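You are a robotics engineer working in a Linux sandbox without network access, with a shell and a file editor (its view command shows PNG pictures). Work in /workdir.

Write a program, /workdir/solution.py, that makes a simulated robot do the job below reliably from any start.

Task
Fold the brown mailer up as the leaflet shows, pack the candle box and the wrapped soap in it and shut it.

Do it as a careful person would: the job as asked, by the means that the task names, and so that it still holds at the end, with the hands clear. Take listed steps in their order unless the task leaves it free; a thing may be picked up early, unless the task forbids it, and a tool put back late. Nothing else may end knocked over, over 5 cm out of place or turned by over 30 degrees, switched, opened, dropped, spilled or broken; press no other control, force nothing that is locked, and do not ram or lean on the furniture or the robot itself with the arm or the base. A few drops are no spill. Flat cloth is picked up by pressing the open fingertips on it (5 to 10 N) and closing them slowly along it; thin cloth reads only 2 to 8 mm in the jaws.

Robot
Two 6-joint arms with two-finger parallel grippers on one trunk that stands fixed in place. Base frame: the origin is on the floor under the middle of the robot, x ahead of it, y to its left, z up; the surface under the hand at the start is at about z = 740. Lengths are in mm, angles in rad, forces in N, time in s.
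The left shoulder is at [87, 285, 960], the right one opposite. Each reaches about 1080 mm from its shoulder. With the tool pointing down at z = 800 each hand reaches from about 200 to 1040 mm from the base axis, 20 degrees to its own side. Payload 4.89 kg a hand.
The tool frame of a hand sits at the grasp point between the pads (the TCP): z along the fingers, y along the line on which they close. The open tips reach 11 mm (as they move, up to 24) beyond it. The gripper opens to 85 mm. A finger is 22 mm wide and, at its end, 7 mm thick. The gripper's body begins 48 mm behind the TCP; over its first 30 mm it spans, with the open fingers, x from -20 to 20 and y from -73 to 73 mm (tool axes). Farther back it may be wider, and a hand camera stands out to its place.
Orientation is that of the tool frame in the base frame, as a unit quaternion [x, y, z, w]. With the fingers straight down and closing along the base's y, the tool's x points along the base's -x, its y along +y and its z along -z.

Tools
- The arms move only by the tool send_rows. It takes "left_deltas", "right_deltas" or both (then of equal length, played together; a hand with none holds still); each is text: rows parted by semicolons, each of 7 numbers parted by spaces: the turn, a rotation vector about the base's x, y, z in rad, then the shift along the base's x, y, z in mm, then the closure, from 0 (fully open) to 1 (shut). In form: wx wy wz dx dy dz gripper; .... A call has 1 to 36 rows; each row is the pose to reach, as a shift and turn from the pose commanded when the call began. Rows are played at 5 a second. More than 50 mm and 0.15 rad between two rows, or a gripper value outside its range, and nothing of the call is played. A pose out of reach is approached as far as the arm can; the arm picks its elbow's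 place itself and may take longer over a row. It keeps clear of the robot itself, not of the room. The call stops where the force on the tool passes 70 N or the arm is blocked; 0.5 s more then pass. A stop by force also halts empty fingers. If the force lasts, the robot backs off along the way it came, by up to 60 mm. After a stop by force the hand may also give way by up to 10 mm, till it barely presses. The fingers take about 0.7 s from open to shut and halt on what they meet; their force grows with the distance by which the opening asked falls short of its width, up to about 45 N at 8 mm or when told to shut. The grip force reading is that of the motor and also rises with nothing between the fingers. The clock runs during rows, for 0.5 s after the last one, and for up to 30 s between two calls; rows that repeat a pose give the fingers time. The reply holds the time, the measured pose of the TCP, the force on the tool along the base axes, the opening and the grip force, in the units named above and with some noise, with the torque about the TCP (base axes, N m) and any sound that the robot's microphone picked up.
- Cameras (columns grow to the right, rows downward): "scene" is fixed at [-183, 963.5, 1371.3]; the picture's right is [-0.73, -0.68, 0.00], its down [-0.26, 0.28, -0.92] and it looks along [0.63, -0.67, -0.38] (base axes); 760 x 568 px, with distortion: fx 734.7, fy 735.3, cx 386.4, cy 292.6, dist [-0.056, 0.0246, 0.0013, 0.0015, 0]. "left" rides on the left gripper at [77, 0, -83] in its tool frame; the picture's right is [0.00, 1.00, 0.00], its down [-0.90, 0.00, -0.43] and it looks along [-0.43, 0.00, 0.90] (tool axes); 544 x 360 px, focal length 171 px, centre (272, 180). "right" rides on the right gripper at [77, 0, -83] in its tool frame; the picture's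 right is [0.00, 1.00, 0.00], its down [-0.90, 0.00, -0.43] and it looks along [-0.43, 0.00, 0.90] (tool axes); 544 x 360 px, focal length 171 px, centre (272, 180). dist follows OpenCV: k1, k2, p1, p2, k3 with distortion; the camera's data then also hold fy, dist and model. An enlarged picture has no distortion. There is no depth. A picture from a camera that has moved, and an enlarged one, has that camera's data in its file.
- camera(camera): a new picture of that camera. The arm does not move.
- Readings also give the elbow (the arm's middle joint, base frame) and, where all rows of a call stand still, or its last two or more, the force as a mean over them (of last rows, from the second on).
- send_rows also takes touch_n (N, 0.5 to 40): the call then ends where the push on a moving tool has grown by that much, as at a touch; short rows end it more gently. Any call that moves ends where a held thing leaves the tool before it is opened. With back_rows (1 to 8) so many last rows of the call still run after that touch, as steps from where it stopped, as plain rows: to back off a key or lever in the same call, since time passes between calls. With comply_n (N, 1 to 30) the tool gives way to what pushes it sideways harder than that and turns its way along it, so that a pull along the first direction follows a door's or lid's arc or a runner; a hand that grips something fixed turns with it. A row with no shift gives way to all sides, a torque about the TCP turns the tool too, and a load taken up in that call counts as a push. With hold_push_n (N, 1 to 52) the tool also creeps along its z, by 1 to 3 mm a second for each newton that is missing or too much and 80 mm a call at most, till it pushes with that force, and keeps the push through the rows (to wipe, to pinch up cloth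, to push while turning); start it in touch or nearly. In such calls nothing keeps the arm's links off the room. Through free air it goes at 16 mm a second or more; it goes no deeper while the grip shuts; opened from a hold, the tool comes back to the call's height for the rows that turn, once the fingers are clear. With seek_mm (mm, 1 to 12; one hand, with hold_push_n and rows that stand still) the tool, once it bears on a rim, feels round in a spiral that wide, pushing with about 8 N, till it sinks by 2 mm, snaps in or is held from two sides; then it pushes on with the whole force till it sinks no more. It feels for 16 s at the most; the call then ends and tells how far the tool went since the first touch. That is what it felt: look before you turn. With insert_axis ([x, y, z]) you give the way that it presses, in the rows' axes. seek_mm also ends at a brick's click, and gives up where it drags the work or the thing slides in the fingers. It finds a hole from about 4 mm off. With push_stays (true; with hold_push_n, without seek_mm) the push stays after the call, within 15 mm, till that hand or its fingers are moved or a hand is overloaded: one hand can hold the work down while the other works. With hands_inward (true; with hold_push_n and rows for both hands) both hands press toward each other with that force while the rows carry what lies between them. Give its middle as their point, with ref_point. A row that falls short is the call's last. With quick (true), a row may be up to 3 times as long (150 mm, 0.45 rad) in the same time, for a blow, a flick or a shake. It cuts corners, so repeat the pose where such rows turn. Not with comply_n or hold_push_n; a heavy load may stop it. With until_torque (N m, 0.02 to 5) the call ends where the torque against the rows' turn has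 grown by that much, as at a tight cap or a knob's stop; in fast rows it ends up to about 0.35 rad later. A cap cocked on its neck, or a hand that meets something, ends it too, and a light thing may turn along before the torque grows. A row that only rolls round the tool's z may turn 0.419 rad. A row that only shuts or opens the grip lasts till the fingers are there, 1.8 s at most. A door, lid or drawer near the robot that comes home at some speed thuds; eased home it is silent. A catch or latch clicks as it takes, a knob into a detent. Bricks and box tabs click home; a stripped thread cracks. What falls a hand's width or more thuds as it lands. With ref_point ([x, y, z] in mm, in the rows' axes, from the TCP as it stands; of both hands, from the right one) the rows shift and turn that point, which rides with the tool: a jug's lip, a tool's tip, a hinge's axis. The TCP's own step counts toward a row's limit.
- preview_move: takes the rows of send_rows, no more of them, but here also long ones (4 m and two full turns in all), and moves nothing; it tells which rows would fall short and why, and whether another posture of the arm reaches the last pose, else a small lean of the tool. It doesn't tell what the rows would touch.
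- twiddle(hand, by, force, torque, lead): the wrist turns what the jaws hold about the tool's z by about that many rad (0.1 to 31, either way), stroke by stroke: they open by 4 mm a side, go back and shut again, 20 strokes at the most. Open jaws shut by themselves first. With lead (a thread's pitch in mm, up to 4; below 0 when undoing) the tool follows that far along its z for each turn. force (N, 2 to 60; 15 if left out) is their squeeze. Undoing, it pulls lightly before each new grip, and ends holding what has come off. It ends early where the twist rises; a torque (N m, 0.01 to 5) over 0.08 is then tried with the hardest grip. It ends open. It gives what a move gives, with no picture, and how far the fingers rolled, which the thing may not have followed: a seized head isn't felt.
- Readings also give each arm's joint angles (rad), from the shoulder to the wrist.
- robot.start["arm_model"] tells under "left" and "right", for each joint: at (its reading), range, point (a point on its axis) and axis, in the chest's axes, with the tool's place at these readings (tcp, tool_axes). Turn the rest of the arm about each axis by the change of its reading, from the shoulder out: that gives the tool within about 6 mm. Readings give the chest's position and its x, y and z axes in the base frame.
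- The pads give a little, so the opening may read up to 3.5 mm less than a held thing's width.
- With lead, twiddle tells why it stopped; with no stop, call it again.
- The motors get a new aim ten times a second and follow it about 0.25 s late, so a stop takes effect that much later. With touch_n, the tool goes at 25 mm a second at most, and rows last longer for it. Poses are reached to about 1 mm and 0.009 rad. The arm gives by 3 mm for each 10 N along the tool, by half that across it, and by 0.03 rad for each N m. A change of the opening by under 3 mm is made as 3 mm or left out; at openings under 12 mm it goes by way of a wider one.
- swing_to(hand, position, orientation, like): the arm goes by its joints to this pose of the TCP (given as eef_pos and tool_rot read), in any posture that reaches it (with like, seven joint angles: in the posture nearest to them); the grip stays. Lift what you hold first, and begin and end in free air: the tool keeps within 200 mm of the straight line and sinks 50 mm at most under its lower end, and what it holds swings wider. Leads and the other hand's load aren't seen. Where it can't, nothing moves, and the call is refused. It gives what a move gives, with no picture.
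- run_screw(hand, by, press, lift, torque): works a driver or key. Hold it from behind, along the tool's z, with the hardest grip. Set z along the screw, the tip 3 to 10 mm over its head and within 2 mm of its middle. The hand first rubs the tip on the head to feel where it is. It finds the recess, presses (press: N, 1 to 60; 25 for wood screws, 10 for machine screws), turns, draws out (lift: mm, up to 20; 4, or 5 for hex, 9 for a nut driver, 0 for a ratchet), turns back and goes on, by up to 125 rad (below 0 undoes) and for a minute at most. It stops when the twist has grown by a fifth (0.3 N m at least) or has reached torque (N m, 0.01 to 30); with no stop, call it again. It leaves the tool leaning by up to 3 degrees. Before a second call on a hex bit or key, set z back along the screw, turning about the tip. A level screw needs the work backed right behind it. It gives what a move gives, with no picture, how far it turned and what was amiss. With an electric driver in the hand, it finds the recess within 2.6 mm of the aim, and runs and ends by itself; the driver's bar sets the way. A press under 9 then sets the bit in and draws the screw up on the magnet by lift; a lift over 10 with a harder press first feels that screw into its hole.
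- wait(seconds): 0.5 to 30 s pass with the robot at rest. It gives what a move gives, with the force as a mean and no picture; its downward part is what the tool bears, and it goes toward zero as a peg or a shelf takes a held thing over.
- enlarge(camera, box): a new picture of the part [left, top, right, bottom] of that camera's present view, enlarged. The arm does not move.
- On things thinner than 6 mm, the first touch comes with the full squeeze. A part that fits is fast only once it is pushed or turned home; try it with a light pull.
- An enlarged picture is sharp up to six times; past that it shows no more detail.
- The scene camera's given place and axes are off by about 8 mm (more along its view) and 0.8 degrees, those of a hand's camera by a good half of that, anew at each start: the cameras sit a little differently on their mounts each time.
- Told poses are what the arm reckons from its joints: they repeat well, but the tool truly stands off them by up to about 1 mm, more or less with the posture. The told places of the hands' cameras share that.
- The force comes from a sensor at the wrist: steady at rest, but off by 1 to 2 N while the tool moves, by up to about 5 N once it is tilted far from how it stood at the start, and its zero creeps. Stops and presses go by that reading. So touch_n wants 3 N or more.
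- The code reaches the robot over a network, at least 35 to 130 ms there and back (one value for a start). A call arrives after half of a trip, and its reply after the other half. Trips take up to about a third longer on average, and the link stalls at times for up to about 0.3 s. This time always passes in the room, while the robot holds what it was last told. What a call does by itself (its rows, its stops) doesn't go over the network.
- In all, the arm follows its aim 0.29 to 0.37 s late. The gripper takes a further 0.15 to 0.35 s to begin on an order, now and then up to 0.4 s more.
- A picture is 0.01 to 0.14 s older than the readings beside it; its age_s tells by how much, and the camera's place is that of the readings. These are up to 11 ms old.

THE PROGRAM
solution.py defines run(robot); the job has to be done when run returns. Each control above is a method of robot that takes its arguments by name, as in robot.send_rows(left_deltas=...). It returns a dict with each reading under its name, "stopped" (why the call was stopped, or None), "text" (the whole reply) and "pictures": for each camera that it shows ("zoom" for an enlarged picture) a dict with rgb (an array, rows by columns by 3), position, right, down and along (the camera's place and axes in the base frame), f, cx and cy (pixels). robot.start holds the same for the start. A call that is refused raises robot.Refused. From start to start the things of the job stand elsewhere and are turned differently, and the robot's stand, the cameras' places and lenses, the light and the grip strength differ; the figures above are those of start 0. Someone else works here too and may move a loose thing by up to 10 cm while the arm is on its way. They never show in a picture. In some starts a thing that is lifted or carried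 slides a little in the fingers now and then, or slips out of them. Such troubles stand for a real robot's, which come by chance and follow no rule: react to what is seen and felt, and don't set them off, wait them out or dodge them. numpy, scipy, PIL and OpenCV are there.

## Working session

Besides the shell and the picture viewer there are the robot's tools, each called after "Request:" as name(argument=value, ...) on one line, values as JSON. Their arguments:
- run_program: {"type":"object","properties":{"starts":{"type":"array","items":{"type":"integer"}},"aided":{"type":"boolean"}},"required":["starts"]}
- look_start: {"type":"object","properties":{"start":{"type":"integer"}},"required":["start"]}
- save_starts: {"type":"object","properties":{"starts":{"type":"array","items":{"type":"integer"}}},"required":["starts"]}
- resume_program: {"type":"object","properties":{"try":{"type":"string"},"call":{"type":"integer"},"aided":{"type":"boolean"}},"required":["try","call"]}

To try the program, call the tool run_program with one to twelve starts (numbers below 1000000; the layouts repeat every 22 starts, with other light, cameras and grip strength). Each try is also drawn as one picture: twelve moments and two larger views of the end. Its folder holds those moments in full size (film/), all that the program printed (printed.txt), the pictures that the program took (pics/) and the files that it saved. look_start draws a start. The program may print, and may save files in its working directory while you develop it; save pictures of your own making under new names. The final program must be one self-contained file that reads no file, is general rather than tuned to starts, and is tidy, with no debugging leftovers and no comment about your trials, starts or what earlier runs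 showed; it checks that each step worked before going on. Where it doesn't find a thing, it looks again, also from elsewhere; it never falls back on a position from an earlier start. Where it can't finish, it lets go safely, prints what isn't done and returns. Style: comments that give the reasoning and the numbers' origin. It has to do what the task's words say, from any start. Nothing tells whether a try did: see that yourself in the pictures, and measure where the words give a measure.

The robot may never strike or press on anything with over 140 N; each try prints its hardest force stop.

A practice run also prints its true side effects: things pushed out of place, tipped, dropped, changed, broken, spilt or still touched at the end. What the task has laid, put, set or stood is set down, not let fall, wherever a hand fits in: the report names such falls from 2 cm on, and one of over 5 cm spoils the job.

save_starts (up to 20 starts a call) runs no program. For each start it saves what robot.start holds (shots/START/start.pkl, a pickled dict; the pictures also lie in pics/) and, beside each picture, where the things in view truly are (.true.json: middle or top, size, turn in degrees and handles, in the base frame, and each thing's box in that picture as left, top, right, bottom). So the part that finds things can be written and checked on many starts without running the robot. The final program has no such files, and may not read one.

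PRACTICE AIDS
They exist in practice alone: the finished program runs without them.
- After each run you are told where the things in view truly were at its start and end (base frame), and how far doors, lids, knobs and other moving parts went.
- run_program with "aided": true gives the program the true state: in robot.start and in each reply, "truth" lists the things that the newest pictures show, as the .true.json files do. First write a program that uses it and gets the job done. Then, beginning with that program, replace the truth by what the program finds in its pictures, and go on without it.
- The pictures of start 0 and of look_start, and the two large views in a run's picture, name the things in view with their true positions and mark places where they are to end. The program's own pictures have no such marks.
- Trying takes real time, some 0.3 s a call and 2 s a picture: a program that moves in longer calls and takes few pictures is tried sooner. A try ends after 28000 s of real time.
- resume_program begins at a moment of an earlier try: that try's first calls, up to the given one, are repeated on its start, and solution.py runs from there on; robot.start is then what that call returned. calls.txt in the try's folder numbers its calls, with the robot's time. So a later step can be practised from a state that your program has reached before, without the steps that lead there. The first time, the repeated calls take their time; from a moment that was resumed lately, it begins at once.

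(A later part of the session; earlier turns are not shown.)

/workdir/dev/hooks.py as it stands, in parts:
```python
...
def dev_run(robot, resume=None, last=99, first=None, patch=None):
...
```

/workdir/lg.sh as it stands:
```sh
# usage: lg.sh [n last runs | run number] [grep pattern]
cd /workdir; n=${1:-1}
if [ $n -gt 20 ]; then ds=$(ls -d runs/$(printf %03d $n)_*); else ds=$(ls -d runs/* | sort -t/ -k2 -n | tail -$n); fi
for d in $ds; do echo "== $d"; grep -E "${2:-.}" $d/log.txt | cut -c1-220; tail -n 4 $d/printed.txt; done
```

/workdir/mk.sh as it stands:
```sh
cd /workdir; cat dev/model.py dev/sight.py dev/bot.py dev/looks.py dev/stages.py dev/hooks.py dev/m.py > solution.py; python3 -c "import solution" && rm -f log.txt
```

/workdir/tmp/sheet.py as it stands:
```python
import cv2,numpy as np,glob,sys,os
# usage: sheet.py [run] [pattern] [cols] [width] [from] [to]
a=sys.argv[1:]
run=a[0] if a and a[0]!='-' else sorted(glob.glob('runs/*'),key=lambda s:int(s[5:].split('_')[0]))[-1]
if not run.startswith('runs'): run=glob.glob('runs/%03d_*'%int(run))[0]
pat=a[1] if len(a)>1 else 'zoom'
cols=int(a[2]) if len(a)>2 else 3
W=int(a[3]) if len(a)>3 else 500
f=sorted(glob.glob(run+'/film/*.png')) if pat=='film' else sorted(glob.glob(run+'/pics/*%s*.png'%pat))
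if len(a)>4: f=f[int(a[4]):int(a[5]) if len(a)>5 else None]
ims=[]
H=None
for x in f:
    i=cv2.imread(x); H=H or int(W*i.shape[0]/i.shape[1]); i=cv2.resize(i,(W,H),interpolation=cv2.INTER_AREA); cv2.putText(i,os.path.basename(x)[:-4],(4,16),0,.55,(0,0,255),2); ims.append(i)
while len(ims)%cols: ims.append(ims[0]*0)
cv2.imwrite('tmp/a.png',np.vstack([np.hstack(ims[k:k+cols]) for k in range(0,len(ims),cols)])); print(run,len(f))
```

```bash
cd /workdir && sh lg.sh 1 "TROUB|\*|>>|LOOK|STEP|drag|take:1|pack" | cut -c1-130; python3 tmp/sheet.py - film 4 380
```

```text
== runs/060_start5
STEP 9 pack the candle box from call 185 t=481
      * candle box [904.0, 445.0, 750.0] -> [904.0, 445.0, 791.0] 134.0 tilt 0
      * candle box [904.0, 445.0, 791.0] -> [676.0, 128.0, 831.0] 90.0 tilt 0
      * candle box [676.0, 128.0, 831.0] -> [662.0, 151.0, 789.0] 90.0 tilt 34
TROUBLE Trying to pack the candle box: the candle box has slipped out of the fingers.
  LOOK look 679.9 1.9 -89.8 err 0.9 -0.1 0.2 F=89/90 L=-1/-1 Rbe=90/90 Lbe=90/90 Rfe=89/90 Lfe=90/90 B=90/89 Ro=91/90 Rt=100/94 Ri
      * candle box [662.0, 151.0, 789.0] -> [662.0, 143.0, 749.0] 90.0 tilt 0
  LOOK look 680.8 -117.5 -89.8 err 0.8 0.5 0.2 F=89/90 L=-1/-1 Rbe=90/90 Lbe=90/90 Rfe=89/90 Lfe=90/90 B=90/89 Ro=91/90 Rt=101/94 
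      * candle box [662.0, 143.0, 750.0] -> [662.0, 142.0, 790.0] 90.0 tilt 0
      * candle box [662.0, 142.0, 790.0] -> [677.0, -116.0, 768.0] 90.0 tilt 0
  LOOK look 680.2 -118.3 -90.0 err 0.2 -0.3 0.0 F=89/89 L=-2/-2 Rbe=90/90 Lbe=90/90 Rfe=90/90 Lfe=90/90 B=89/89 Ro=91/90 Rt=101/94
STEP 10 pack the soap from call 227 t=561
      * candle box [677.0, -115.0, 752.0] -> [676.0, 1.0, 752.0] 90.0 tilt 0
  LOOK look 680.4 -1.4 -90.2 err 0.4 -0.4 -0.2 F=89/90 L=-1/-1 Rbe=90/90 Lbe=90/90 Rfe=90/90 Lfe=90/90 B=90/89 Ro=90/90 Rt=101/94 
      * soap [783.0, -397.0, 751.0] -> [783.0, -397.0, 792.0] 175.0 tilt 0
      * soap [783.0, -397.0, 792.0] -> [676.0, -13.0, 831.0] -90.0 tilt 0
      * soap [676.0, -13.0, 831.0] -> [676.0, -13.0, 771.0] -90.0 tilt 0
TROUBLE Trying to pack the soap: the soap has slipped out of the fingers.
  LOOK look 680.5 -1.2 -90.2 err 0.5 -0.2 -0.2 F=89/90 L=-1/-1 Rbe=90/90 Lbe=90/90 Rfe=90/90 Lfe=90/90 B=90/89 Ro=91/90 Rt=101/94 
  LOOK look 680.4 -1.1 -90.2 err 0.4 -0.1 -0.2 F=89/90 L=-1/-1 Rbe=90/90 Lbe=90/90 Rfe=90/90 Lfe=90/90 B=90/89 Ro=91/90 Rt=101/94 
Trying to pack the candle box: the candle box has slipped out of the fingers.
Trying to pack the soap: the soap has slipped out of the fingers.
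runs/060_start5 12
```

```bash
cd /workdir && cat > dev/m.py <<'EOF'


def run(robot):
    dev_run(robot)
EOF
sh mk.sh
```

```text
(no output)
```

Request:
run_program(starts=[12,13,14,15,17,19], aided=true)

```text
start 12: the program ran to its end; ended at 677 s after 271 calls; force stops 1, the hardest at 82 N; side effects: none; picture: runs/061_start12/film.png
truly, at the start (base frame, mm): brown mailer middle [718.0, -58.0, 741.0], turned -89.0 degrees; candle box middle [653.0, 309.0, 749.0], turned 6.0 degrees; brown mailer inside top [722.0, -58.0, 743.0], turned -89.0 degrees; wrapped soap middle [651.0, -369.0, 750.0], turned -175.0 degrees; brown mailer right front ear middle [628.0, -192.0, 741.0], turned to -0.0 degrees (shut 90.0, open 0.0); brown mailer right inner wall middle [721.0, -267.0, 741.0], turned to 0.0 degrees (shut 90.0, open 0.0); brown mailer right wall top middle [721.0, -233.0, 741.0], turned to 0.0 degrees (shut 90.0, open 0.0); brown mailer right outer wall middle [720.0, -198.0, 741.0], turned to 0.0 degrees (shut 90.0, open 0.0); brown mailer front wall middle [625.0, -59.0, 741.0], turned to 0.0 degrees (shut 90.0, open 0.0); brown mailer left front ear middle [625.0, 73.0, 741.0], turned to -0.0 degrees (shut 90.0, open 0.0); brown mailer left inner wall middle [715.0, 151.0, 741.0], turned to 0.0 degrees (shut 90.0, open 0.0); brown mailer left wall top middle [716.0, 117.0, 741.0], turned to 0.0 degrees (shut 90.0, open 0.0); brown mailer right back ear middle [812.0, -189.0, 741.0], turned to 0.0 degrees (shut 90.0, open 0.0); brown mailer left outer wall middle [716.0, 82.0, 741.0], turned to 0.0 degrees (shut 90.0, open 0.0); brown mailer left back ear middle [808.0, 75.0, 741.0], turned to 0.0 degrees (shut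 90.0, open 0.0); brown mailer back wall middle [811.0, -57.0, 741.0], turned to -0.0 degrees (shut 90.0, open 0.0)
truly, at the end (base frame, mm): brown mailer middle [489.0, 3.0, 63.0], turned -114.0 degrees; brown mailer inside top [488.0, 3.0, 67.0], turned -114.0 degrees
truly, parts that move: brown mailer right front ear turns from 90 (shut) to 0 (open) degrees: -0 at the start, -12.5 to 159.5 on the way, 89.5 at the end; brown mailer right inner wall turns from 90 (shut) to 0 (open) degrees: 0 at the start, 0 to 109.4 on the way, 85.6 at the end; brown mailer right wall top turns from 90 (shut) to 0 (open) degrees: 0 at the start, -0.1 to 97.8 on the way, 95 at the end; brown mailer right outer wall turns from 90 (shut) to 0 (open) degrees: 0 at the start, 0 to 90.4 on the way, 89.6 at the end; brown mailer front wall turns from 90 (shut) to 0 (open) degrees: 0 at the start, 0 to 143.8 on the way, 89.7 at the end; brown mailer left front ear turns from 90 (shut) to 0 (open) degrees: -0 at the start, -12.5 to 161.4 on the way, 89.5 at the end; brown mailer left inner wall turns from 90 (shut) to 0 (open) degrees: 0 at the start, 0 to 109.3 on the way, 84.9 at the end; brown mailer left wall top turns from 90 (shut) to 0 (open) degrees: 0 at the start, -0.3 to 98.2 on the way, 95.1 at the end
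Trying to fold the left wing: stopped in row 13 (left hand): the force on the tool passed its limit at 82 N (the readings are from after the stop); the commanded pose is now the measured one.
Trying to fold the left wing: the fingers have missed the card.
GIVE UP fold the left wing the mailer is not to be seen

start 13: the program ran to its end; ended at 770 s after 288 calls; force stops 0; side effects: none; picture: runs/061_start13/film.png
truly, at the start (base frame, mm): brown mailer middle [646.0, -84.0, 741.0], turned -110.0 degrees; candle box middle [817.0, 97.0, 749.0], turned 101.0 degrees; brown mailer inside top [649.0, -85.0, 743.0], turned -110.0 degrees; wrapped soap middle [666.0, -493.0, 750.0], turned 69.0 degrees; brown mailer left front ear middle [604.0, 72.0, 741.0], turned to -0.0 degrees (shut 90.0, open 0.0); brown mailer front wall middle [558.0, -52.0, 741.0], turned to 0.0 degrees (shut 90.0, open 0.0); brown mailer left outer wall middle [693.0, 48.0, 741.0], turned to 0.0 degrees (shut 90.0, open 0.0); brown mailer left wall top middle [705.0, 81.0, 741.0], turned to 0.0 degrees (shut 90.0, open 0.0); brown mailer left inner wall middle [716.0, 113.0, 741.0], turned to 0.0 degrees (shut 90.0, open 0.0); brown mailer left back ear middle [777.0, 10.0, 741.0], turned to 0.0 degrees (shut 90.0, open 0.0); brown mailer right inner wall middle [575.0, -281.0, 741.0], turned to 0.0 degrees (shut 90.0, open 0.0); brown mailer right front ear middle [515.0, -177.0, 741.0], turned to -0.0 degrees (shut 90.0, open 0.0); brown mailer right wall top middle [587.0, -248.0, 741.0], turned to 0.0 degrees (shut 90.0, open 0.0); brown mailer back wall middle [733.0, -115.0, 741.0], turned to -0.0 degrees (shut 90.0, open 0.0); brown mailer right outer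 wall middle [598.0, -215.0, 741.0], turned to 0.0 degrees (shut 90.0, open 0.0); brown mailer right back ear middle [687.0, -239.0, 741.0], turned to 0.0 degrees (shut 90.0, open 0.0)
truly, at the end (base frame, mm): brown mailer right wall top middle [626.0, -113.0, 804.0], turned to 93.3 degrees (shut 90.0, open 0.0); brown mailer left wall top middle [644.0, 97.0, 804.0], turned to 93.4 degrees (shut 90.0, open 0.0); brown mailer right outer wall middle [626.0, -116.0, 773.0], turned to 89.6 degrees (shut 90.0, open 0.0); brown mailer right lid wing middle [626.0, -104.0, 781.0], turned to 91.3 degrees (shut 90.0, open 0.0); brown mailer left outer wall middle [644.0, 100.0, 773.0], turned to 89.6 degrees (shut 90.0, open 0.0); brown mailer right inner wall middle [626.0, -109.0, 773.0], turned to 86.1 degrees (shut 90.0, open 0.0); brown mailer left lid wing middle [643.0, 87.0, 781.0], turned to 94.0 degrees (shut 90.0, open 0.0); brown mailer left inner wall middle [644.0, 93.0, 773.0], turned to 85.9 degrees (shut 90.0, open 0.0); brown mailer lid middle [635.0, -8.0, 804.0], turned to 89.1 degrees (shut 90.0, open 0.0); brown mailer tuck flap middle [576.0, -3.0, 776.0], turned to 90.5 degrees (shut 90.0, open 0.0); brown mailer front wall middle [573.0, -3.0, 773.0], turned to 89.2 degrees (shut 90.0, open 0.0); brown mailer back wall middle [696.0, -13.0, 773.0], turned to 91.2 degrees (shut 90.0, open 0.0)
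truly, parts that move: brown mailer left front ear turns from 90 (shut) to 0 (open) degrees: -0 at the start, -12.1 to 160.1 on the way, 89.5 at the end; brown mailer front wall turns from 90 (shut) to 0 (open) degrees: 0 at the start, 0 to 143.6 on the way, 89.2 at the end; brown mailer left outer wall turns from 90 (shut) to 0 (open) degrees: 0 at the start, 0 to 90.4 on the way, 89.6 at the end; brown mailer left wall top turns from 90 (shut) to 0 (open) degrees: 0 at the start, -0.3 to 98.3 on the way, 93.4 at the end; brown mailer left inner wall turns from 90 (shut) to 0 (open) degrees: 0 at the start, 0 to 107.9 on the way, 85.9 at the end; brown mailer left back ear turns from 90 (shut) to 0 (open) degrees: 0 at the start, -16.2 to 159.3 on the way, 89.6 at the end; brown mailer right inner wall turns from 90 (shut) to 0 (open) degrees: 0 at the start, 0 to 109.5 on the way, 86.1 at the end; brown mailer right front ear turns from 90 (shut) to 0 (open) degrees: -0 at the start, -12.1 to 161.2 on the way, 89.5 at the end

start 14: the program ran to its end; ended at 802 s after 314 calls; force stops 0; side effects: none; picture: runs/061_start14/film.png
truly, at the start (base frame, mm): brown mailer middle [703.0, -55.0, 741.0], turned -60.0 degrees; candle box middle [786.0, 345.0, 749.0], turned 49.0 degrees; brown mailer inside top [706.0, -53.0, 743.0], turned -60.0 degrees; wrapped soap middle [730.0, -339.0, 750.0], turned -148.0 degrees; brown mailer right front ear middle [688.0, -215.0, 741.0], turned to -0.0 degrees (shut 90.0, open 0.0); brown mailer right inner wall middle [806.0, -236.0, 741.0], turned to 0.0 degrees (shut 90.0, open 0.0); brown mailer right wall top middle [789.0, -207.0, 741.0], turned to 0.0 degrees (shut 90.0, open 0.0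); brown mailer right outer wall middle [772.0, -176.0, 741.0], turned to 0.0 degrees (shut 90.0, open 0.0); brown mailer front wall middle [622.0, -100.0, 741.0], turned to 0.0 degrees (shut 90.0, open 0.0); brown mailer right back ear middle [848.0, -124.0, 741.0], turned to 0.0 degrees (shut 90.0, open 0.0)
truly, at the end (base frame, mm): brown mailer right wall top middle [676.0, -106.0, 804.0], turned to 93.9 degrees (shut 90.0, open 0.0); brown mailer left wall top middle [679.0, 105.0, 804.0], turned to 93.5 degrees (shut 90.0, open 0.0); brown mailer right outer wall middle [676.0, -109.0, 773.0], turned to 89.6 degrees (shut 90.0, open 0.0); brown mailer left outer wall middle [679.0, 108.0, 773.0], turned to 89.6 degrees (shut 90.0, open 0.0); brown mailer right lid wing middle [675.0, -97.0, 781.0], turned to 91.2 degrees (shut 90.0, open 0.0); brown mailer right inner wall middle [676.0, -102.0, 773.0], turned to 85.5 degrees (shut 90.0, open 0.0); brown mailer left lid wing middle [678.0, 96.0, 781.0], turned to 91.3 degrees (shut 90.0, open 0.0); brown mailer left inner wall middle [679.0, 101.0, 773.0], turned to 85.8 degrees (shut 90.0, open 0.0); brown mailer lid middle [678.0, 0.0, 804.0], turned to 89.1 degrees (shut 90.0, open 0.0); brown mailer tuck flap middle [618.0, 0.0, 776.0], turned to 90.6 degrees (shut 90.0, open 0.0); brown mailer front wall middle [615.0, 1.0, 773.0], turned to 89.2 degrees (shut 90.0, open 0.0)
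truly, parts that move: brown mailer right front ear turns from 90 (shut) to 0 (open) degrees: -0 at the start, -12.7 to 162.4 on the way, 89.5 at the end; brown mailer right inner wall turns from 90 (shut) to 0 (open) degrees: 0 at the start, 0 to 109.5 on the way, 85.5 at the end; brown mailer right wall top turns from 90 (shut) to 0 (open) degrees: 0 at the start, -0.1 to 98.2 on the way, 93.9 at the end; brown mailer right outer wall turns from 90 (shut) to 0 (open) degrees: 0 at the start, 0 to 90.4 on the way, 89.6 at the end; brown mailer front wall turns from 90 (shut) to 0 (open) degrees: 0 at the start, 0 to 143.8 on the way, 89.2 at the end; brown mailer right back ear turns from 90 (shut) to 0 (open) degrees: 0 at the start, -17.7 to 161.2 on the way, 89.6 at the end; brown mailer left back ear turns from 90 (shut) to 0 (open) degrees: 0 at the start, -17.7 to 161.3 on the way, 89.6 at the end; brown mailer left inner wall turns from 90 (shut) to 0 (open) degrees: 0 at the start, 0 to 107.6 on the way, 85.8 at the end
Trying to pack the candle box: no grip on the candle box.

start 15: the program ran to its end; ended at 723 s after 280 calls; force stops 0; side effects: none; picture: runs/061_start15/film.png
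truly, at the start (base frame, mm): brown mailer middle [745.0, -247.0, 741.0], turned -27.0 degrees; candle box middle [756.0, 214.0, 749.0], turned -121.0 degrees; brown mailer inside top [747.0, -244.0, 743.0], turned -27.0 degrees; wrapped soap middle [653.0, -505.0, 750.0], turned -61.0 degrees; brown mailer left front ear middle [586.0, -270.0, 741.0], turned to -0.0 degrees (shut 90.0, open 0.0); brown mailer left lid wing middle [720.0, -28.0, 741.0], turned to 0.0 degrees (shut 90.0, open 0.0); brown mailer front wall middle [703.0, -330.0, 741.0], turned to 0.0 degrees (shut 90.0, open 0.0); brown mailer left back ear middle [668.0, -106.0, 741.0], turned to 0.0 degrees (shut 90.0, open 0.0); brown mailer left outer wall middle [620.0, -185.0, 741.0], turned to 0.0 degrees (shut 90.0, open 0.0); brown mailer left wall top middle [589.0, -169.0, 741.0], turned to 0.0 degrees (shut 90.0, open 0.0); brown mailer left inner wall middle [558.0, -154.0, 741.0], turned to 0.0 degrees (shut 90.0, open 0.0); brown mailer tuck flap middle [867.0, -4.0, 741.0], turned to -0.0 degrees (shut 90.0, open 0.0); brown mailer lid middle [827.0, -82.0, 741.0], turned to -0.0 degrees (shut 90.0, open 0.0); brown mailer right front ear middle [822.0, -389.0, 741.0], turned to -0.0 degrees (shut 90.0, open 0.0); brown mailer back wall middle [787.0, -164.0, 741.0], turned to -0.0 degrees (shut 90.0, open 0.0); brown mailer right outer wall middle [870.0, -310.0, 741.0], turned to 0.0 degrees (shut 90.0, open 0.0)
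truly, at the end (base frame, mm): brown mailer middle [672.0, -2.0, 741.0], turned -91.0 degrees; brown mailer right wall top middle [671.0, -107.0, 804.0], turned to 93.4 degrees (shut 90.0, open 0.0); brown mailer left wall top middle [673.0, 103.0, 804.0], turned to 93.5 degrees (shut 90.0, open 0.0); brown mailer right outer wall middle [671.0, -111.0, 773.0], turned to 89.6 degrees (shut 90.0, open 0.0); brown mailer right lid wing middle [670.0, -97.0, 781.0], turned to 94.4 degrees (shut 90.0, open 0.0); brown mailer right inner wall middle [671.0, -103.0, 773.0], turned to 85.9 degrees (shut 90.0, open 0.0); brown mailer left outer wall middle [673.0, 106.0, 773.0], turned to 89.6 degrees (shut 90.0, open 0.0); brown mailer left lid wing middle [672.0, 93.0, 781.0], turned to 94.5 degrees (shut 90.0, open 0.0); brown mailer left inner wall middle [673.0, 99.0, 773.0], turned to 85.9 degrees (shut 90.0, open 0.0); brown mailer lid middle [672.0, -2.0, 804.0], turned to 89.3 degrees (shut 90.0, open 0.0); brown mailer tuck flap middle [613.0, -2.0, 775.0], turned to 90.3 degrees (shut 90.0, open 0.0); brown mailer front wall middle [610.0, -2.0, 773.0], turned to 89.1 degrees (shut 90.0, open 0.0)
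truly, parts that move: brown mailer left front ear turns from 90 (shut) to 0 (open) degrees: -0 at the start, -12.8 to 160.8 on the way, 89.5 at the end; brown mailer left lid wing turns from 90 (shut) to 0 (open) degrees: 0 at the start, -0.5 to 172 on the way, 94.5 at the end; brown mailer front wall turns from 90 (shut) to 0 (open) degrees: 0 at the start, 0 to 143.9 on the way, 89.1 at the end; brown mailer left back ear turns from 90 (shut) to 0 (open) degrees: 0 at the start, -17.9 to 161.2 on the way, 89.6 at the end; brown mailer left outer wall turns from 90 (shut) to 0 (open) degrees: 0 at the start, 0 to 90.4 on the way, 89.6 at the end; brown mailer left wall top turns from 90 (shut) to 0 (open) degrees: 0 at the start, -0.3 to 98.3 on the way, 93.5 at the end; brown mailer left inner wall turns from 90 (shut) to 0 (open) degrees: 0 at the start, 0 to 108.3 on the way, 85.9 at the end; brown mailer tuck flap turns from 90 (shut) to 0 (open) degrees: -0 at the start, -0.2 to 123.2 on the way, 90.3 at the end

start 17: the program ran to its end; ended at 770 s after 291 calls; force stops 0; side effects: none; picture: runs/061_start17/film.png
truly, at the start (base frame, mm): brown mailer middle [724.0, -54.0, 741.0], turned -119.0 degrees; candle box middle [766.0, 314.0, 749.0], turned 67.0 degrees; brown mailer inside top [728.0, -56.0, 743.0], turned -119.0 degrees; wrapped soap middle [691.0, -358.0, 750.0], turned -14.0 degrees; brown mailer right inner wall middle [622.0, -237.0, 741.0], turned to 0.0 degrees (shut 90.0, open 0.0); brown mailer right wall top middle [639.0, -207.0, 741.0], turned to 0.0 degrees (shut 90.0, open 0.0); brown mailer right outer wall middle [656.0, -176.0, 741.0], turned to 0.0 degrees (shut 90.0, open 0.0); brown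 mailer right front ear middle [580.0, -125.0, 741.0], turned to -0.0 degrees (shut 90.0, open 0.0); brown mailer right back ear middle [740.0, -215.0, 741.0], turned to 0.0 degrees (shut 90.0, open 0.0)
truly, at the end (base frame, mm): brown mailer right wall top middle [676.0, -106.0, 804.0], turned to 93.8 degrees (shut 90.0, open 0.0); brown mailer left wall top middle [678.0, 105.0, 804.0], turned to 93.5 degrees (shut 90.0, open 0.0); brown mailer right outer wall middle [676.0, -109.0, 773.0], turned to 89.6 degrees (shut 90.0, open 0.0); brown mailer left outer wall middle [678.0, 108.0, 773.0], turned to 89.6 degrees (shut 90.0, open 0.0); brown mailer right lid wing middle [675.0, -96.0, 780.0], turned to 94.5 degrees (shut 90.0, open 0.0); brown mailer right inner wall middle [676.0, -102.0, 773.0], turned to 85.5 degrees (shut 90.0, open 0.0); brown mailer left lid wing middle [677.0, 96.0, 780.0], turned to 92.0 degrees (shut 90.0, open 0.0); brown mailer left inner wall middle [678.0, 101.0, 773.0], turned to 85.9 degrees (shut 90.0, open 0.0); brown mailer lid middle [677.0, -1.0, 804.0], turned to 89.4 degrees (shut 90.0, open 0.0); brown mailer tuck flap middle [618.0, 0.0, 775.0], turned to 90.2 degrees (shut 90.0, open 0.0); brown mailer front wall middle [615.0, 0.0, 773.0], turned to 89.1 degrees (shut 90.0, open 0.0); brown mailer back wall middle [738.0, -1.0, 773.0], turned to 91.2 degrees (shut 90.0, open 0.0)
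truly, parts that move: brown mailer right inner wall turns from 90 (shut) to 0 (open) degrees: 0 at the start, 0 to 107.2 on the way, 85.5 at the end; brown mailer right wall top turns from 90 (shut) to 0 (open) degrees: 0 at the start, -0.1 to 98.2 on the way, 93.8 at the end; brown mailer right outer wall turns from 90 (shut) to 0 (open) degrees: 0 at the start, 0 to 90.4 on the way, 89.6 at the end; brown mailer right front ear turns from 90 (shut) to 0 (open) degrees: -0 at the start, -12.5 to 161.1 on the way, 89.5 at the end; brown mailer right back ear turns from 90 (shut) to 0 (open) degrees: 0 at the start, -18.5 to 162 on the way, 89.6 at the end; brown mailer left front ear turns from 90 (shut) to 0 (open) degrees: -0 at the start, -12.5 to 162.4 on the way, 89.5 at the end; brown mailer back wall turns from 90 (shut) to 0 (open) degrees: -0 at the start, -0 to 145.7 on the way, 91.2 at the end; brown mailer left inner wall turns from 90 (shut) to 0 (open) degrees: 0 at the start, 0 to 108.5 on the way, 85.9 at the end

start 19: the program ran to its end; ended at 702 s after 272 calls; force stops 0; side effects: none; picture: runs/061_start19/film.png
truly, at the start (base frame, mm): brown mailer middle [737.0, -8.0, 741.0], turned -115.0 degrees; candle box middle [812.0, 371.0, 749.0], turned 121.0 degrees; brown mailer inside top [741.0, -10.0, 743.0], turned -115.0 degrees; wrapped soap middle [885.0, -399.0, 750.0], turned 42.0 degrees; brown mailer right inner wall middle [649.0, -198.0, 741.0], turned to 0.0 degrees (shut 90.0, open 0.0); brown mailer right wall top middle [663.0, -167.0, 741.0], turned to 0.0 degrees (shut 90.0, open 0.0); brown mailer right outer wall middle [678.0, -135.0, 741.0], turned to 0.0 degrees (shut 90.0, open 0.0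); brown mailer right front ear middle [598.0, -90.0, 741.0], turned to -0.0 degrees (shut 90.0, open 0.0); brown mailer right back ear middle [764.0, -167.0, 741.0], turned to 0.0 degrees (shut 90.0, open 0.0); brown mailer left front ear middle [710.0, 150.0, 741.0], turned to -0.0 degrees (shut 90.0, open 0.0); brown mailer front wall middle [653.0, 31.0, 741.0], turned to 0.0 degrees (shut 90.0, open 0.0); brown mailer right lid wing middle [854.0, -196.0, 741.0], turned to 0.0 degrees (shut 90.0, open 0.0); brown mailer left outer wall middle [796.0, 118.0, 741.0], turned to 0.0 degrees (shut 90.0, open 0.0); brown mailer back wall middle [822.0, -48.0, 741.0], turned to -0.0 degrees (shut 90.0, open 0.0); brown mailer left wall top middle [811.0, 150.0, 741.0], turned to 0.0 degrees (shut 90.0, open 0.0); brown mailer left inner wall middle [826.0, 181.0, 741.0], turned to 0.0 degrees (shut 90.0, open 0.0)
truly, at the end (base frame, mm): brown mailer right wall top middle [680.0, -101.0, 804.0], turned to 93.8 degrees (shut 90.0, open 0.0); brown mailer left wall top middle [687.0, 109.0, 804.0], turned to 94.0 degrees (shut 90.0, open 0.0); brown mailer right outer wall middle [680.0, -105.0, 773.0], turned to 89.6 degrees (shut 90.0, open 0.0); brown mailer right lid wing middle [680.0, -93.0, 780.0], turned to 91.2 degrees (shut 90.0, open 0.0); brown mailer left outer wall middle [688.0, 112.0, 773.0], turned to 89.6 degrees (shut 90.0, open 0.0); brown mailer right inner wall middle [680.0, -98.0, 773.0], turned to 85.5 degrees (shut 90.0, open 0.0); brown mailer left lid wing middle [687.0, 100.0, 780.0], turned to 91.1 degrees (shut 90.0, open 0.0); brown mailer left inner wall middle [687.0, 105.0, 773.0], turned to 85.4 degrees (shut 90.0, open 0.0); brown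 mailer lid middle [684.0, 4.0, 804.0], turned to 89.7 degrees (shut 90.0, open 0.0); brown mailer tuck flap middle [625.0, 6.0, 774.0], turned to 89.9 degrees (shut 90.0, open 0.0); brown mailer front wall middle [622.0, 6.0, 773.0], turned to 89.1 degrees (shut 90.0, open 0.0); brown mailer back wall middle [745.0, 2.0, 773.0], turned to 91.2 degrees (shut 90.0, open 0.0)
truly, parts that move: brown mailer right inner wall turns from 90 (shut) to 0 (open) degrees: 0 at the start, 0 to 109.4 on the way, 85.5 at the end; brown mailer right wall top turns from 90 (shut) to 0 (open) degrees: 0 at the start, -0.1 to 97.9 on the way, 93.8 at the end; brown mailer right outer wall turns from 90 (shut) to 0 (open) degrees: 0 at the start, 0 to 90.4 on the way, 89.6 at the end; brown mailer right front ear turns from 90 (shut) to 0 (open) degrees: -0 at the start, -9.5 to 161 on the way, 89.5 at the end; brown mailer right back ear turns from 90 (shut) to 0 (open) degrees: 0 at the start, -18.6 to 164.1 on the way, 89.6 at the end; brown mailer left front ear turns from 90 (shut) to 0 (open) degrees: -0 at the start, -9.5 to 160 on the way, 89.5 at the end; brown mailer front wall turns from 90 (shut) to 0 (open) degrees: 0 at the start, 0 to 142 on the way, 89.1 at the end; brown mailer right lid wing turns from 90 (shut) to 0 (open) degrees: 0 at the start, -1.5 to 172 on the way, 91.2 at the end
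```

```bash
cd /workdir; sh lg.sh 6 "TROUB|reach|limit|blocked|thud" | cut -c1-150; grep -h "press_ears:3\|roll_side:6 #... r" runs/061_*/log.txt | cut -c1-110
```

```text
== runs/061_start12
      >> stopped in row 13 (left hand): the force on the tool passed its limit at 82 N (the readings are from after the stop); the commanded pose is n
TROUBLE Trying to fold the left wing: stopped in row 13 (left hand): the force on the tool passed its limit at 82 N (the readings are from after the s
TROUBLE Trying to fold the left wing: the fingers have missed the card.
      >> heard: thud, thud, thud, thud
TROUBLE GIVE UP fold the left wing the mailer is not to be seen
Trying to fold the left wing: stopped in row 13 (left hand): the force on the tool passed its limit at 82 N (the readings are from after the stop); th
Trying to fold the left wing: the fingers have missed the card.
GIVE UP fold the left wing the mailer is not to be seen
== runs/061_start13
== runs/061_start14
TROUBLE Trying to pack the candle box: no grip on the candle box.
Trying to pack the candle box: no grip on the candle box.
== runs/061_start15
== runs/061_start17
== runs/061_start19
  press_ears:3 #149 l[-111 1 52] F[0 -0 9] w20 g0 (0) d[-4 1 0] Ro=45 Rfe=86 Rbe=86
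  roll_side:6 #152 r[100 -8 19] F[-1 -1 1] w34 g1 (2) d[6 -0 0] Ri=54 Ro=89 Rt=98 Lbe=82 F=86
  press_ears:3 #132 l[-111 0 52] F[-2 -1 11] w21 g0 (-0) d[-3 1 0] Rfe=88
  roll_side:6 #135 r[100 -8 20] F[-2 0 1] w33 g1 (1) d[-3 0 0] Ri=62 Rt=98 F=91
  press_ears:3 #149 l[-111 1 51] F[0 -1 9] w20 g0 (-1) d[-2 1 -0] Rfe=87 Rbe=87
  roll_side:6 #152 r[100 -8 19] F[-1 -0 2] w33 g1 (1) d[3 1 -0] Ri=57 Rt=98 Lbe=82 F=90
  press_ears:3 #140 l[-112 -0 51] F[-1 -1 11] w22 g0 (1) d[-3 0 0] Rfe=88
  roll_side:6 #143 r[100 -7 20] F[-0 -0 1] w33 g1 (2) d[6 0 0] Ri=54 Rt=98 Lfe=82 Lbe=82 F=86
  press_ears:3 #142 l[-112 1 52] F[-1 -1 9] w22 g0 (3) d[-4 0 0] Ro=45 Rfe=87 Rbe=86
  roll_side:6 #145 r[100 -8 20] F[-2 -0 3] w34 g0 (1) d[1 0 0] Ri=58 Rt=98 F=88
  press_ears:3 #133 l[-111 0 51] F[0 -0 10] w20 g0 (0) d[-3 1 0] Rfe=88
  roll_side:6 #136 r[99 -7 20] F[-1 -0 1] w34 g0 (1) d[3 1 0] Ri=56 Rt=98 Lbe=83 F=87
```

```bash
cd /workdir; ls runs | tail -20; cat runs/061_start12/log.txt | tail -80
```

```text
054_start4
054_start8
054_start9
055_start0
056_start3
057_start10
057_start11
057_start2
057_start5
057_start6
057_start8
058_start10
059_start10
060_start5
061_start12
061_start13
061_start14
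061_start15
061_start17
061_start19
  let_go:3 #199 r[84 -61 119] F[-0 -1 -1] w40 g0 (1) d[-0 1 -0] 
  look:4 #200 r[290 -30 209] F[-1 -1 -1] w85 g0 | l[-289 -31 210] F[-0 0 0] w85 g0 d[-0 1 -0] 
  LOOK look 683.6 3.9 -89.7 err 0.6 -0.1 0.3 F=89/90 L=-1/-1 Rbe=90/90 Lbe=90/90 Rfe=90/90 Lfe=90/90 B=90/88 Ro=91/90 Rt=100/94 Ri=85/85 Lo=92/90 Lt=100/94 Li=85/86
STEP 9 pack the candle box from call 202 t=534
  take:6 #203 l[-0 -1 127] F[-0 1 0] w85 g0 (-1) d[-0 -1 -0] 
  take:14 #205 l[-0 -0 30] F[-0 1 2] w80 g0 (-1) d[-0 -1 -0] 
  take:15 #206 l[0 -0 8] F[-0 1 2] w80 g0 (-0) d[-0 -1 -0] 
  take:16 #207 l[0 -0 8] F[-0 0 1] w48 g16 (-1) d[-0 -1 -0] 
      * candle box [660.0, 453.0, 750.0] -> [660.0, 453.0, 790.0] 7.0 tilt 0
  pack:6 #208 l[-0 -0 48] F[-1 -0 -1] w48 g16 (-0) d[-0 -1 -0] 
      * candle box [660.0, 453.0, 790.0] -> [679.0, 4.0, 768.0] -89.0 tilt 0
  pack:7 #209 l[1 -4 26] F[-0 -0 0] w48 g16 (0) d[1 1 -0] B=89
      * candle box [679.0, 4.0, 768.0] -> [679.0, 5.0, 756.0] -89.0 tilt 0
  set_down:2 #210 l[-0 -4 14] F[-1 -0 0] w48 g12 (0) d[1 0 -0] 
  set_down:4 #211 l[-0 -4 15] F[-1 0 2] w54 g0 (0) d[1 -3 -0] 
  set_down:5 #212 l[1 -4 115] F[-0 -1 1] w54 g0 (-0) d[1 -2 -0] 
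  pack:10 #213 l[0 -10 130] F[-1 -1 0] w54 g0 (-0) d[1 -2 -0] 
  pack:12 #215 l[-190 -20 151] F[-1 -1 1] w54 g0 (-0) d[1 -2 -0] 
  look:4 #216 r[290 -30 210] F[-0 -1 -1] w85 g0 | l[-290 -30 210] F[-0 -1 1] w85 g0 d[1 -2 -0] 
  LOOK look 683.4 3.1 -89.6 err 1.4 0.1 0.4 F=89/89 L=-2/-2 Rbe=90/90 Lbe=90/90 Rfe=90/90 Lfe=90/90 B=89/89 Ro=91/90 Rt=101/94 Ri=85/85 Lo=92/90 Lt=100/94 Li=85/86
STEP 10 pack the soap from call 218 t=564
  take:6 #219 r[0 -0 130] F[1 -1 0] w85 g0 (1) d[0 -1 -0] 
  take:14 #221 r[0 -0 32] F[0 -1 1] w80 g0 (1) d[0 -1 -0] 
  take:15 #222 r[0 -0 10] F[1 -0 1] w80 g0 (1) d[0 -1 -0] 
  take:16 #223 r[-0 -0 10] F[0 -1 -0] w52 g16 (1) d[0 -1 -0] 
      * soap [647.0, -484.0, 751.0] -> [647.0, -484.0, 792.0] -175.0 tilt 0
  pack:6 #224 r[-0 -0 50] F[1 -0 -2] w52 g16 (1) d[0 -1 -0] 
      * soap [647.0, -484.0, 792.0] -> [678.0, 1.0, 787.0] -90.0 tilt 0
  pack:7 #225 r[-0 -6 46] F[-1 -1 -1] w52 g16 (1) d[0 -1 -0] 
  set_down:2 #226 r[-0 -6 34] F[-1 -0 -0] w52 g16 (0) d[0 -1 -0] 
  set_down:4 #227 r[-0 -6 35] F[-1 -0 1] w58 g0 (0) d[0 -1 -0] 
  set_down:5 #228 r[-0 -6 136] F[-1 -0 -0] w58 g0 (1) d[0 -1 -0] 
  pack:10 #229 r[-1 -9 130] F[0 -0 1] w56 g0 (1) d[0 -1 -0] 
  pack:12 #231 r[190 -20 150] F[-0 -1 -0] w56 g0 (0) d[0 -1 -0] 
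  look:4 #232 r[289 -30 209] F[-1 -0 -0] w85 g0 | l[-289 -30 210] F[-1 -0 1] w85 g0 d[0 -1 -0] 
  LOOK look 683.3 3.0 -89.6 err 1.3 0.0 0.4 F=89/89 L=-2/-2 Rbe=90/90 Lbe=90/90 Rfe=90/90 Lfe=90/90 B=89/89 Ro=91/90 Rt=101/94 Ri=85/85 Lo=92/90 Lt=101/94 Li=85/86
STEP 11 fold the left wing from call 234 t=595
  hold_rim:2 #235 r[115 -18 68] F[-0 -0 0] w60 g0 (1) d[0 -1 -0] 
  bear_down:1 #236 r[114 -16 59] F[5 -1 32] w60 g12 (1) d[-1 -1 -0] 
  fold_wing:4 #238 l[-135 90 119] F[-1 1 1] w0 g47 (-1) d[-7 -1 -0] 
      * candle box [678.0, 11.0, 752.0] -> [642.0, 12.0, 766.0] -76.0 tilt 8
      * soap [677.0, 7.0, 771.0] -> [644.0, 4.0, 785.0] -77.0 tilt 8
  fold_wing:5 #239 l[-61 51 124] F[-4 -1 3] w0 g46 (-2) d[-15 -37 13] L=23 B=91 T=3
      * candle box [642.0, 12.0, 766.0] -> [621.0, 10.0, 752.0] -66.0 tilt 0
      * soap [644.0, 4.0, 785.0] -> [623.0, 5.0, 771.0] -67.0 tilt 0
  fold_wing:6 #240 l[-181 33 174] F[-1 -0 1] w0 g46 (0) d[-13 -59 23] L=10
  leave_rim:1 #241 r[114 -15 79] F[0 0 -1] w60 g0 (0) d[-13 -59 23] 
  leave_rim:2 #242 r[151 -16 139] F[-0 0 -1] w60 g0 (1) d[-13 -59 23] 
  look:4 #243 r[290 -30 210] F[-1 -0 -0] w85 g0 | l[-290 -30 210] F[-0 -0 1] w85 g0 d[-13 -59 23] 
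  LOOK look 627.5 17.6 -74.4 err 3.5 1.6 -7.4 F=91/89 L=4/10 Rbe=90/90 Lbe=90/90 Rfe=90/90 Lfe=90/90 B=91/91 Ro=87/90 Rt=101/94 Ri=85/86 Lo=93/90 Lt=101/94 Li=85/86 Lw=45/1
      * candle box [621.0, 10.0, 752.0] -> [595.0, -34.0, 752.0] -60.0 tilt 0
      * soap [623.0, 5.0, 771.0] -> [599.0, -37.0, 771.0] -61.0 tilt 0
      >> stopped in row 13 (left hand): the force on the tool passed its limit at 82 N (the readings are from after the stop); the commanded pose is now the measured one
  grip_front:2 #246 l[-52 -58 87] F[1 1 5] w57 g0 (0) d[42 -39 16] Lw=-14 L=52
TROUBLE Trying to fold the left wing: stopped in row 13 (left hand): the force on the tool passed its limit at 82 N (the readings are from after the stop); the commanded pose is now the measured one.
  retreat:12 #247 l[-53 -59 87] F[-2 -2 5] w60 g2 (0) d[42 -39 16] Lw=-10 L=45
  retreat:12 #248 l[-83 -64 149] F[-1 -1 1] w60 g0 (0) d[40 -40 17] L=31
  retreat:12 #249 l[-82 -65 211] F[-0 -0 -0] w60 g0 (0) d[40 -40 17] 
  look:4 #250 r[290 -30 210] F[-0 -0 -0] w85 g0 | l[-290 -30 209] F[-0 -0 0] w83 g0 d[40 -40 17] 
  LOOK look 601.2 -31.8 -57.1 err 1.2 0.2 -0.1 F=77/90 L=5/31 Rbe=90/90 Lbe=89/90 Rfe=90/90 Lfe=90/90 B=96/91 Ro=91/90 Rt=101/94 Ri=85/86 Lo=92/90 Lt=101/94 Li=85/86 Lw=6/-8
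      * candle box [594.0, -34.0, 752.0] -> [573.0, -77.0, 761.0] -43.0 tilt 24
      * soap [597.0, -37.0, 771.0] -> [558.0, -69.0, 776.0] -43.0 tilt 24
  grip_front:2 #253 l[-48 -71 47] F[-13 -11 22] w64 g11 (0) d[37 -6 14] Lw=-27 L=88 Rw=-25
      * candle box [573.0, -77.0, 761.0] -> [585.0, -74.0, 771.0] -50.0 tilt 30
      * soap [558.0, -69.0, 776.0] -> [570.0, -65.0, 785.0] -50.0 tilt 30
  grip_front:3 #256 l[-44 -77 54] F[-11 -40 43] w0 g48 (-0) d[49 -8 0] T=-4
TROUBLE Trying to fold the left wing: the fingers have missed the card.
      * candle box [578.0, -78.0, 766.0] -> [567.0, -82.0, 757.0] -66.0 tilt 19
  retreat:12 #257 l[-45 -80 59] F[-1 -2 3] w41 g0 (-0) d[53 -22 -9] 
      * candle box [567.0, -82.0, 757.0] -> [462.0, 3.0, 27.0] -111.0 tilt 91
      * soap [557.0, -68.0, 774.0] -> [423.0, -13.0, 29.0] -112.0 tilt 90
      >> heard: thud, thud, thud, thud
  retreat:12 #258 l[-75 -61 101] F[-1 -1 1] w40 g0 (-0) d[-90 -74 -57] 
  retreat:12 #259 l[-75 -61 161] F[-1 -0 1] w40 g0 (-0) d[-90 -75 -57] 
  look:4 #260 r[290 -30 210] F[-0 0 0] w85 g0 | l[-291 -29 209] F[0 -1 0] w85 g0 d[-90 -75 -57] 
  overviews:3 #263 r[190 -0 290] F[0 -0 0] w85 g0 | l[-190 1 288] F[0 -1 1] w85 g0 d[-90 -75 -57] 
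  overviews:3 #266 r[340 0 290] F[-0 -0 1] w85 g0 | l[-341 1 288] F[0 -0 1] w85 g0 d[-90 -75 -57] 
  overviews:3 #269 r[260 -0 290] F[0 -1 0] w85 g0 | l[-260 0 288] F[-0 -1 1] w85 g0 d[-90 -75 -57] 
  LOOK look 601.2 -31.8 -57.1 err 112.2 -34.8 56.9 F=77/90 L=5/89 Rbe=90/90 Lbe=89/90 Rfe=90/90 Lfe=90/90 B=95/91 Ro=91/90 Rt=101/95 Ri=85/86 Lo=92/90 Lt=101/95 Li=85/85 Lw=90/-25
TROUBLE GIVE UP fold the left wing the mailer is not to be seen
```

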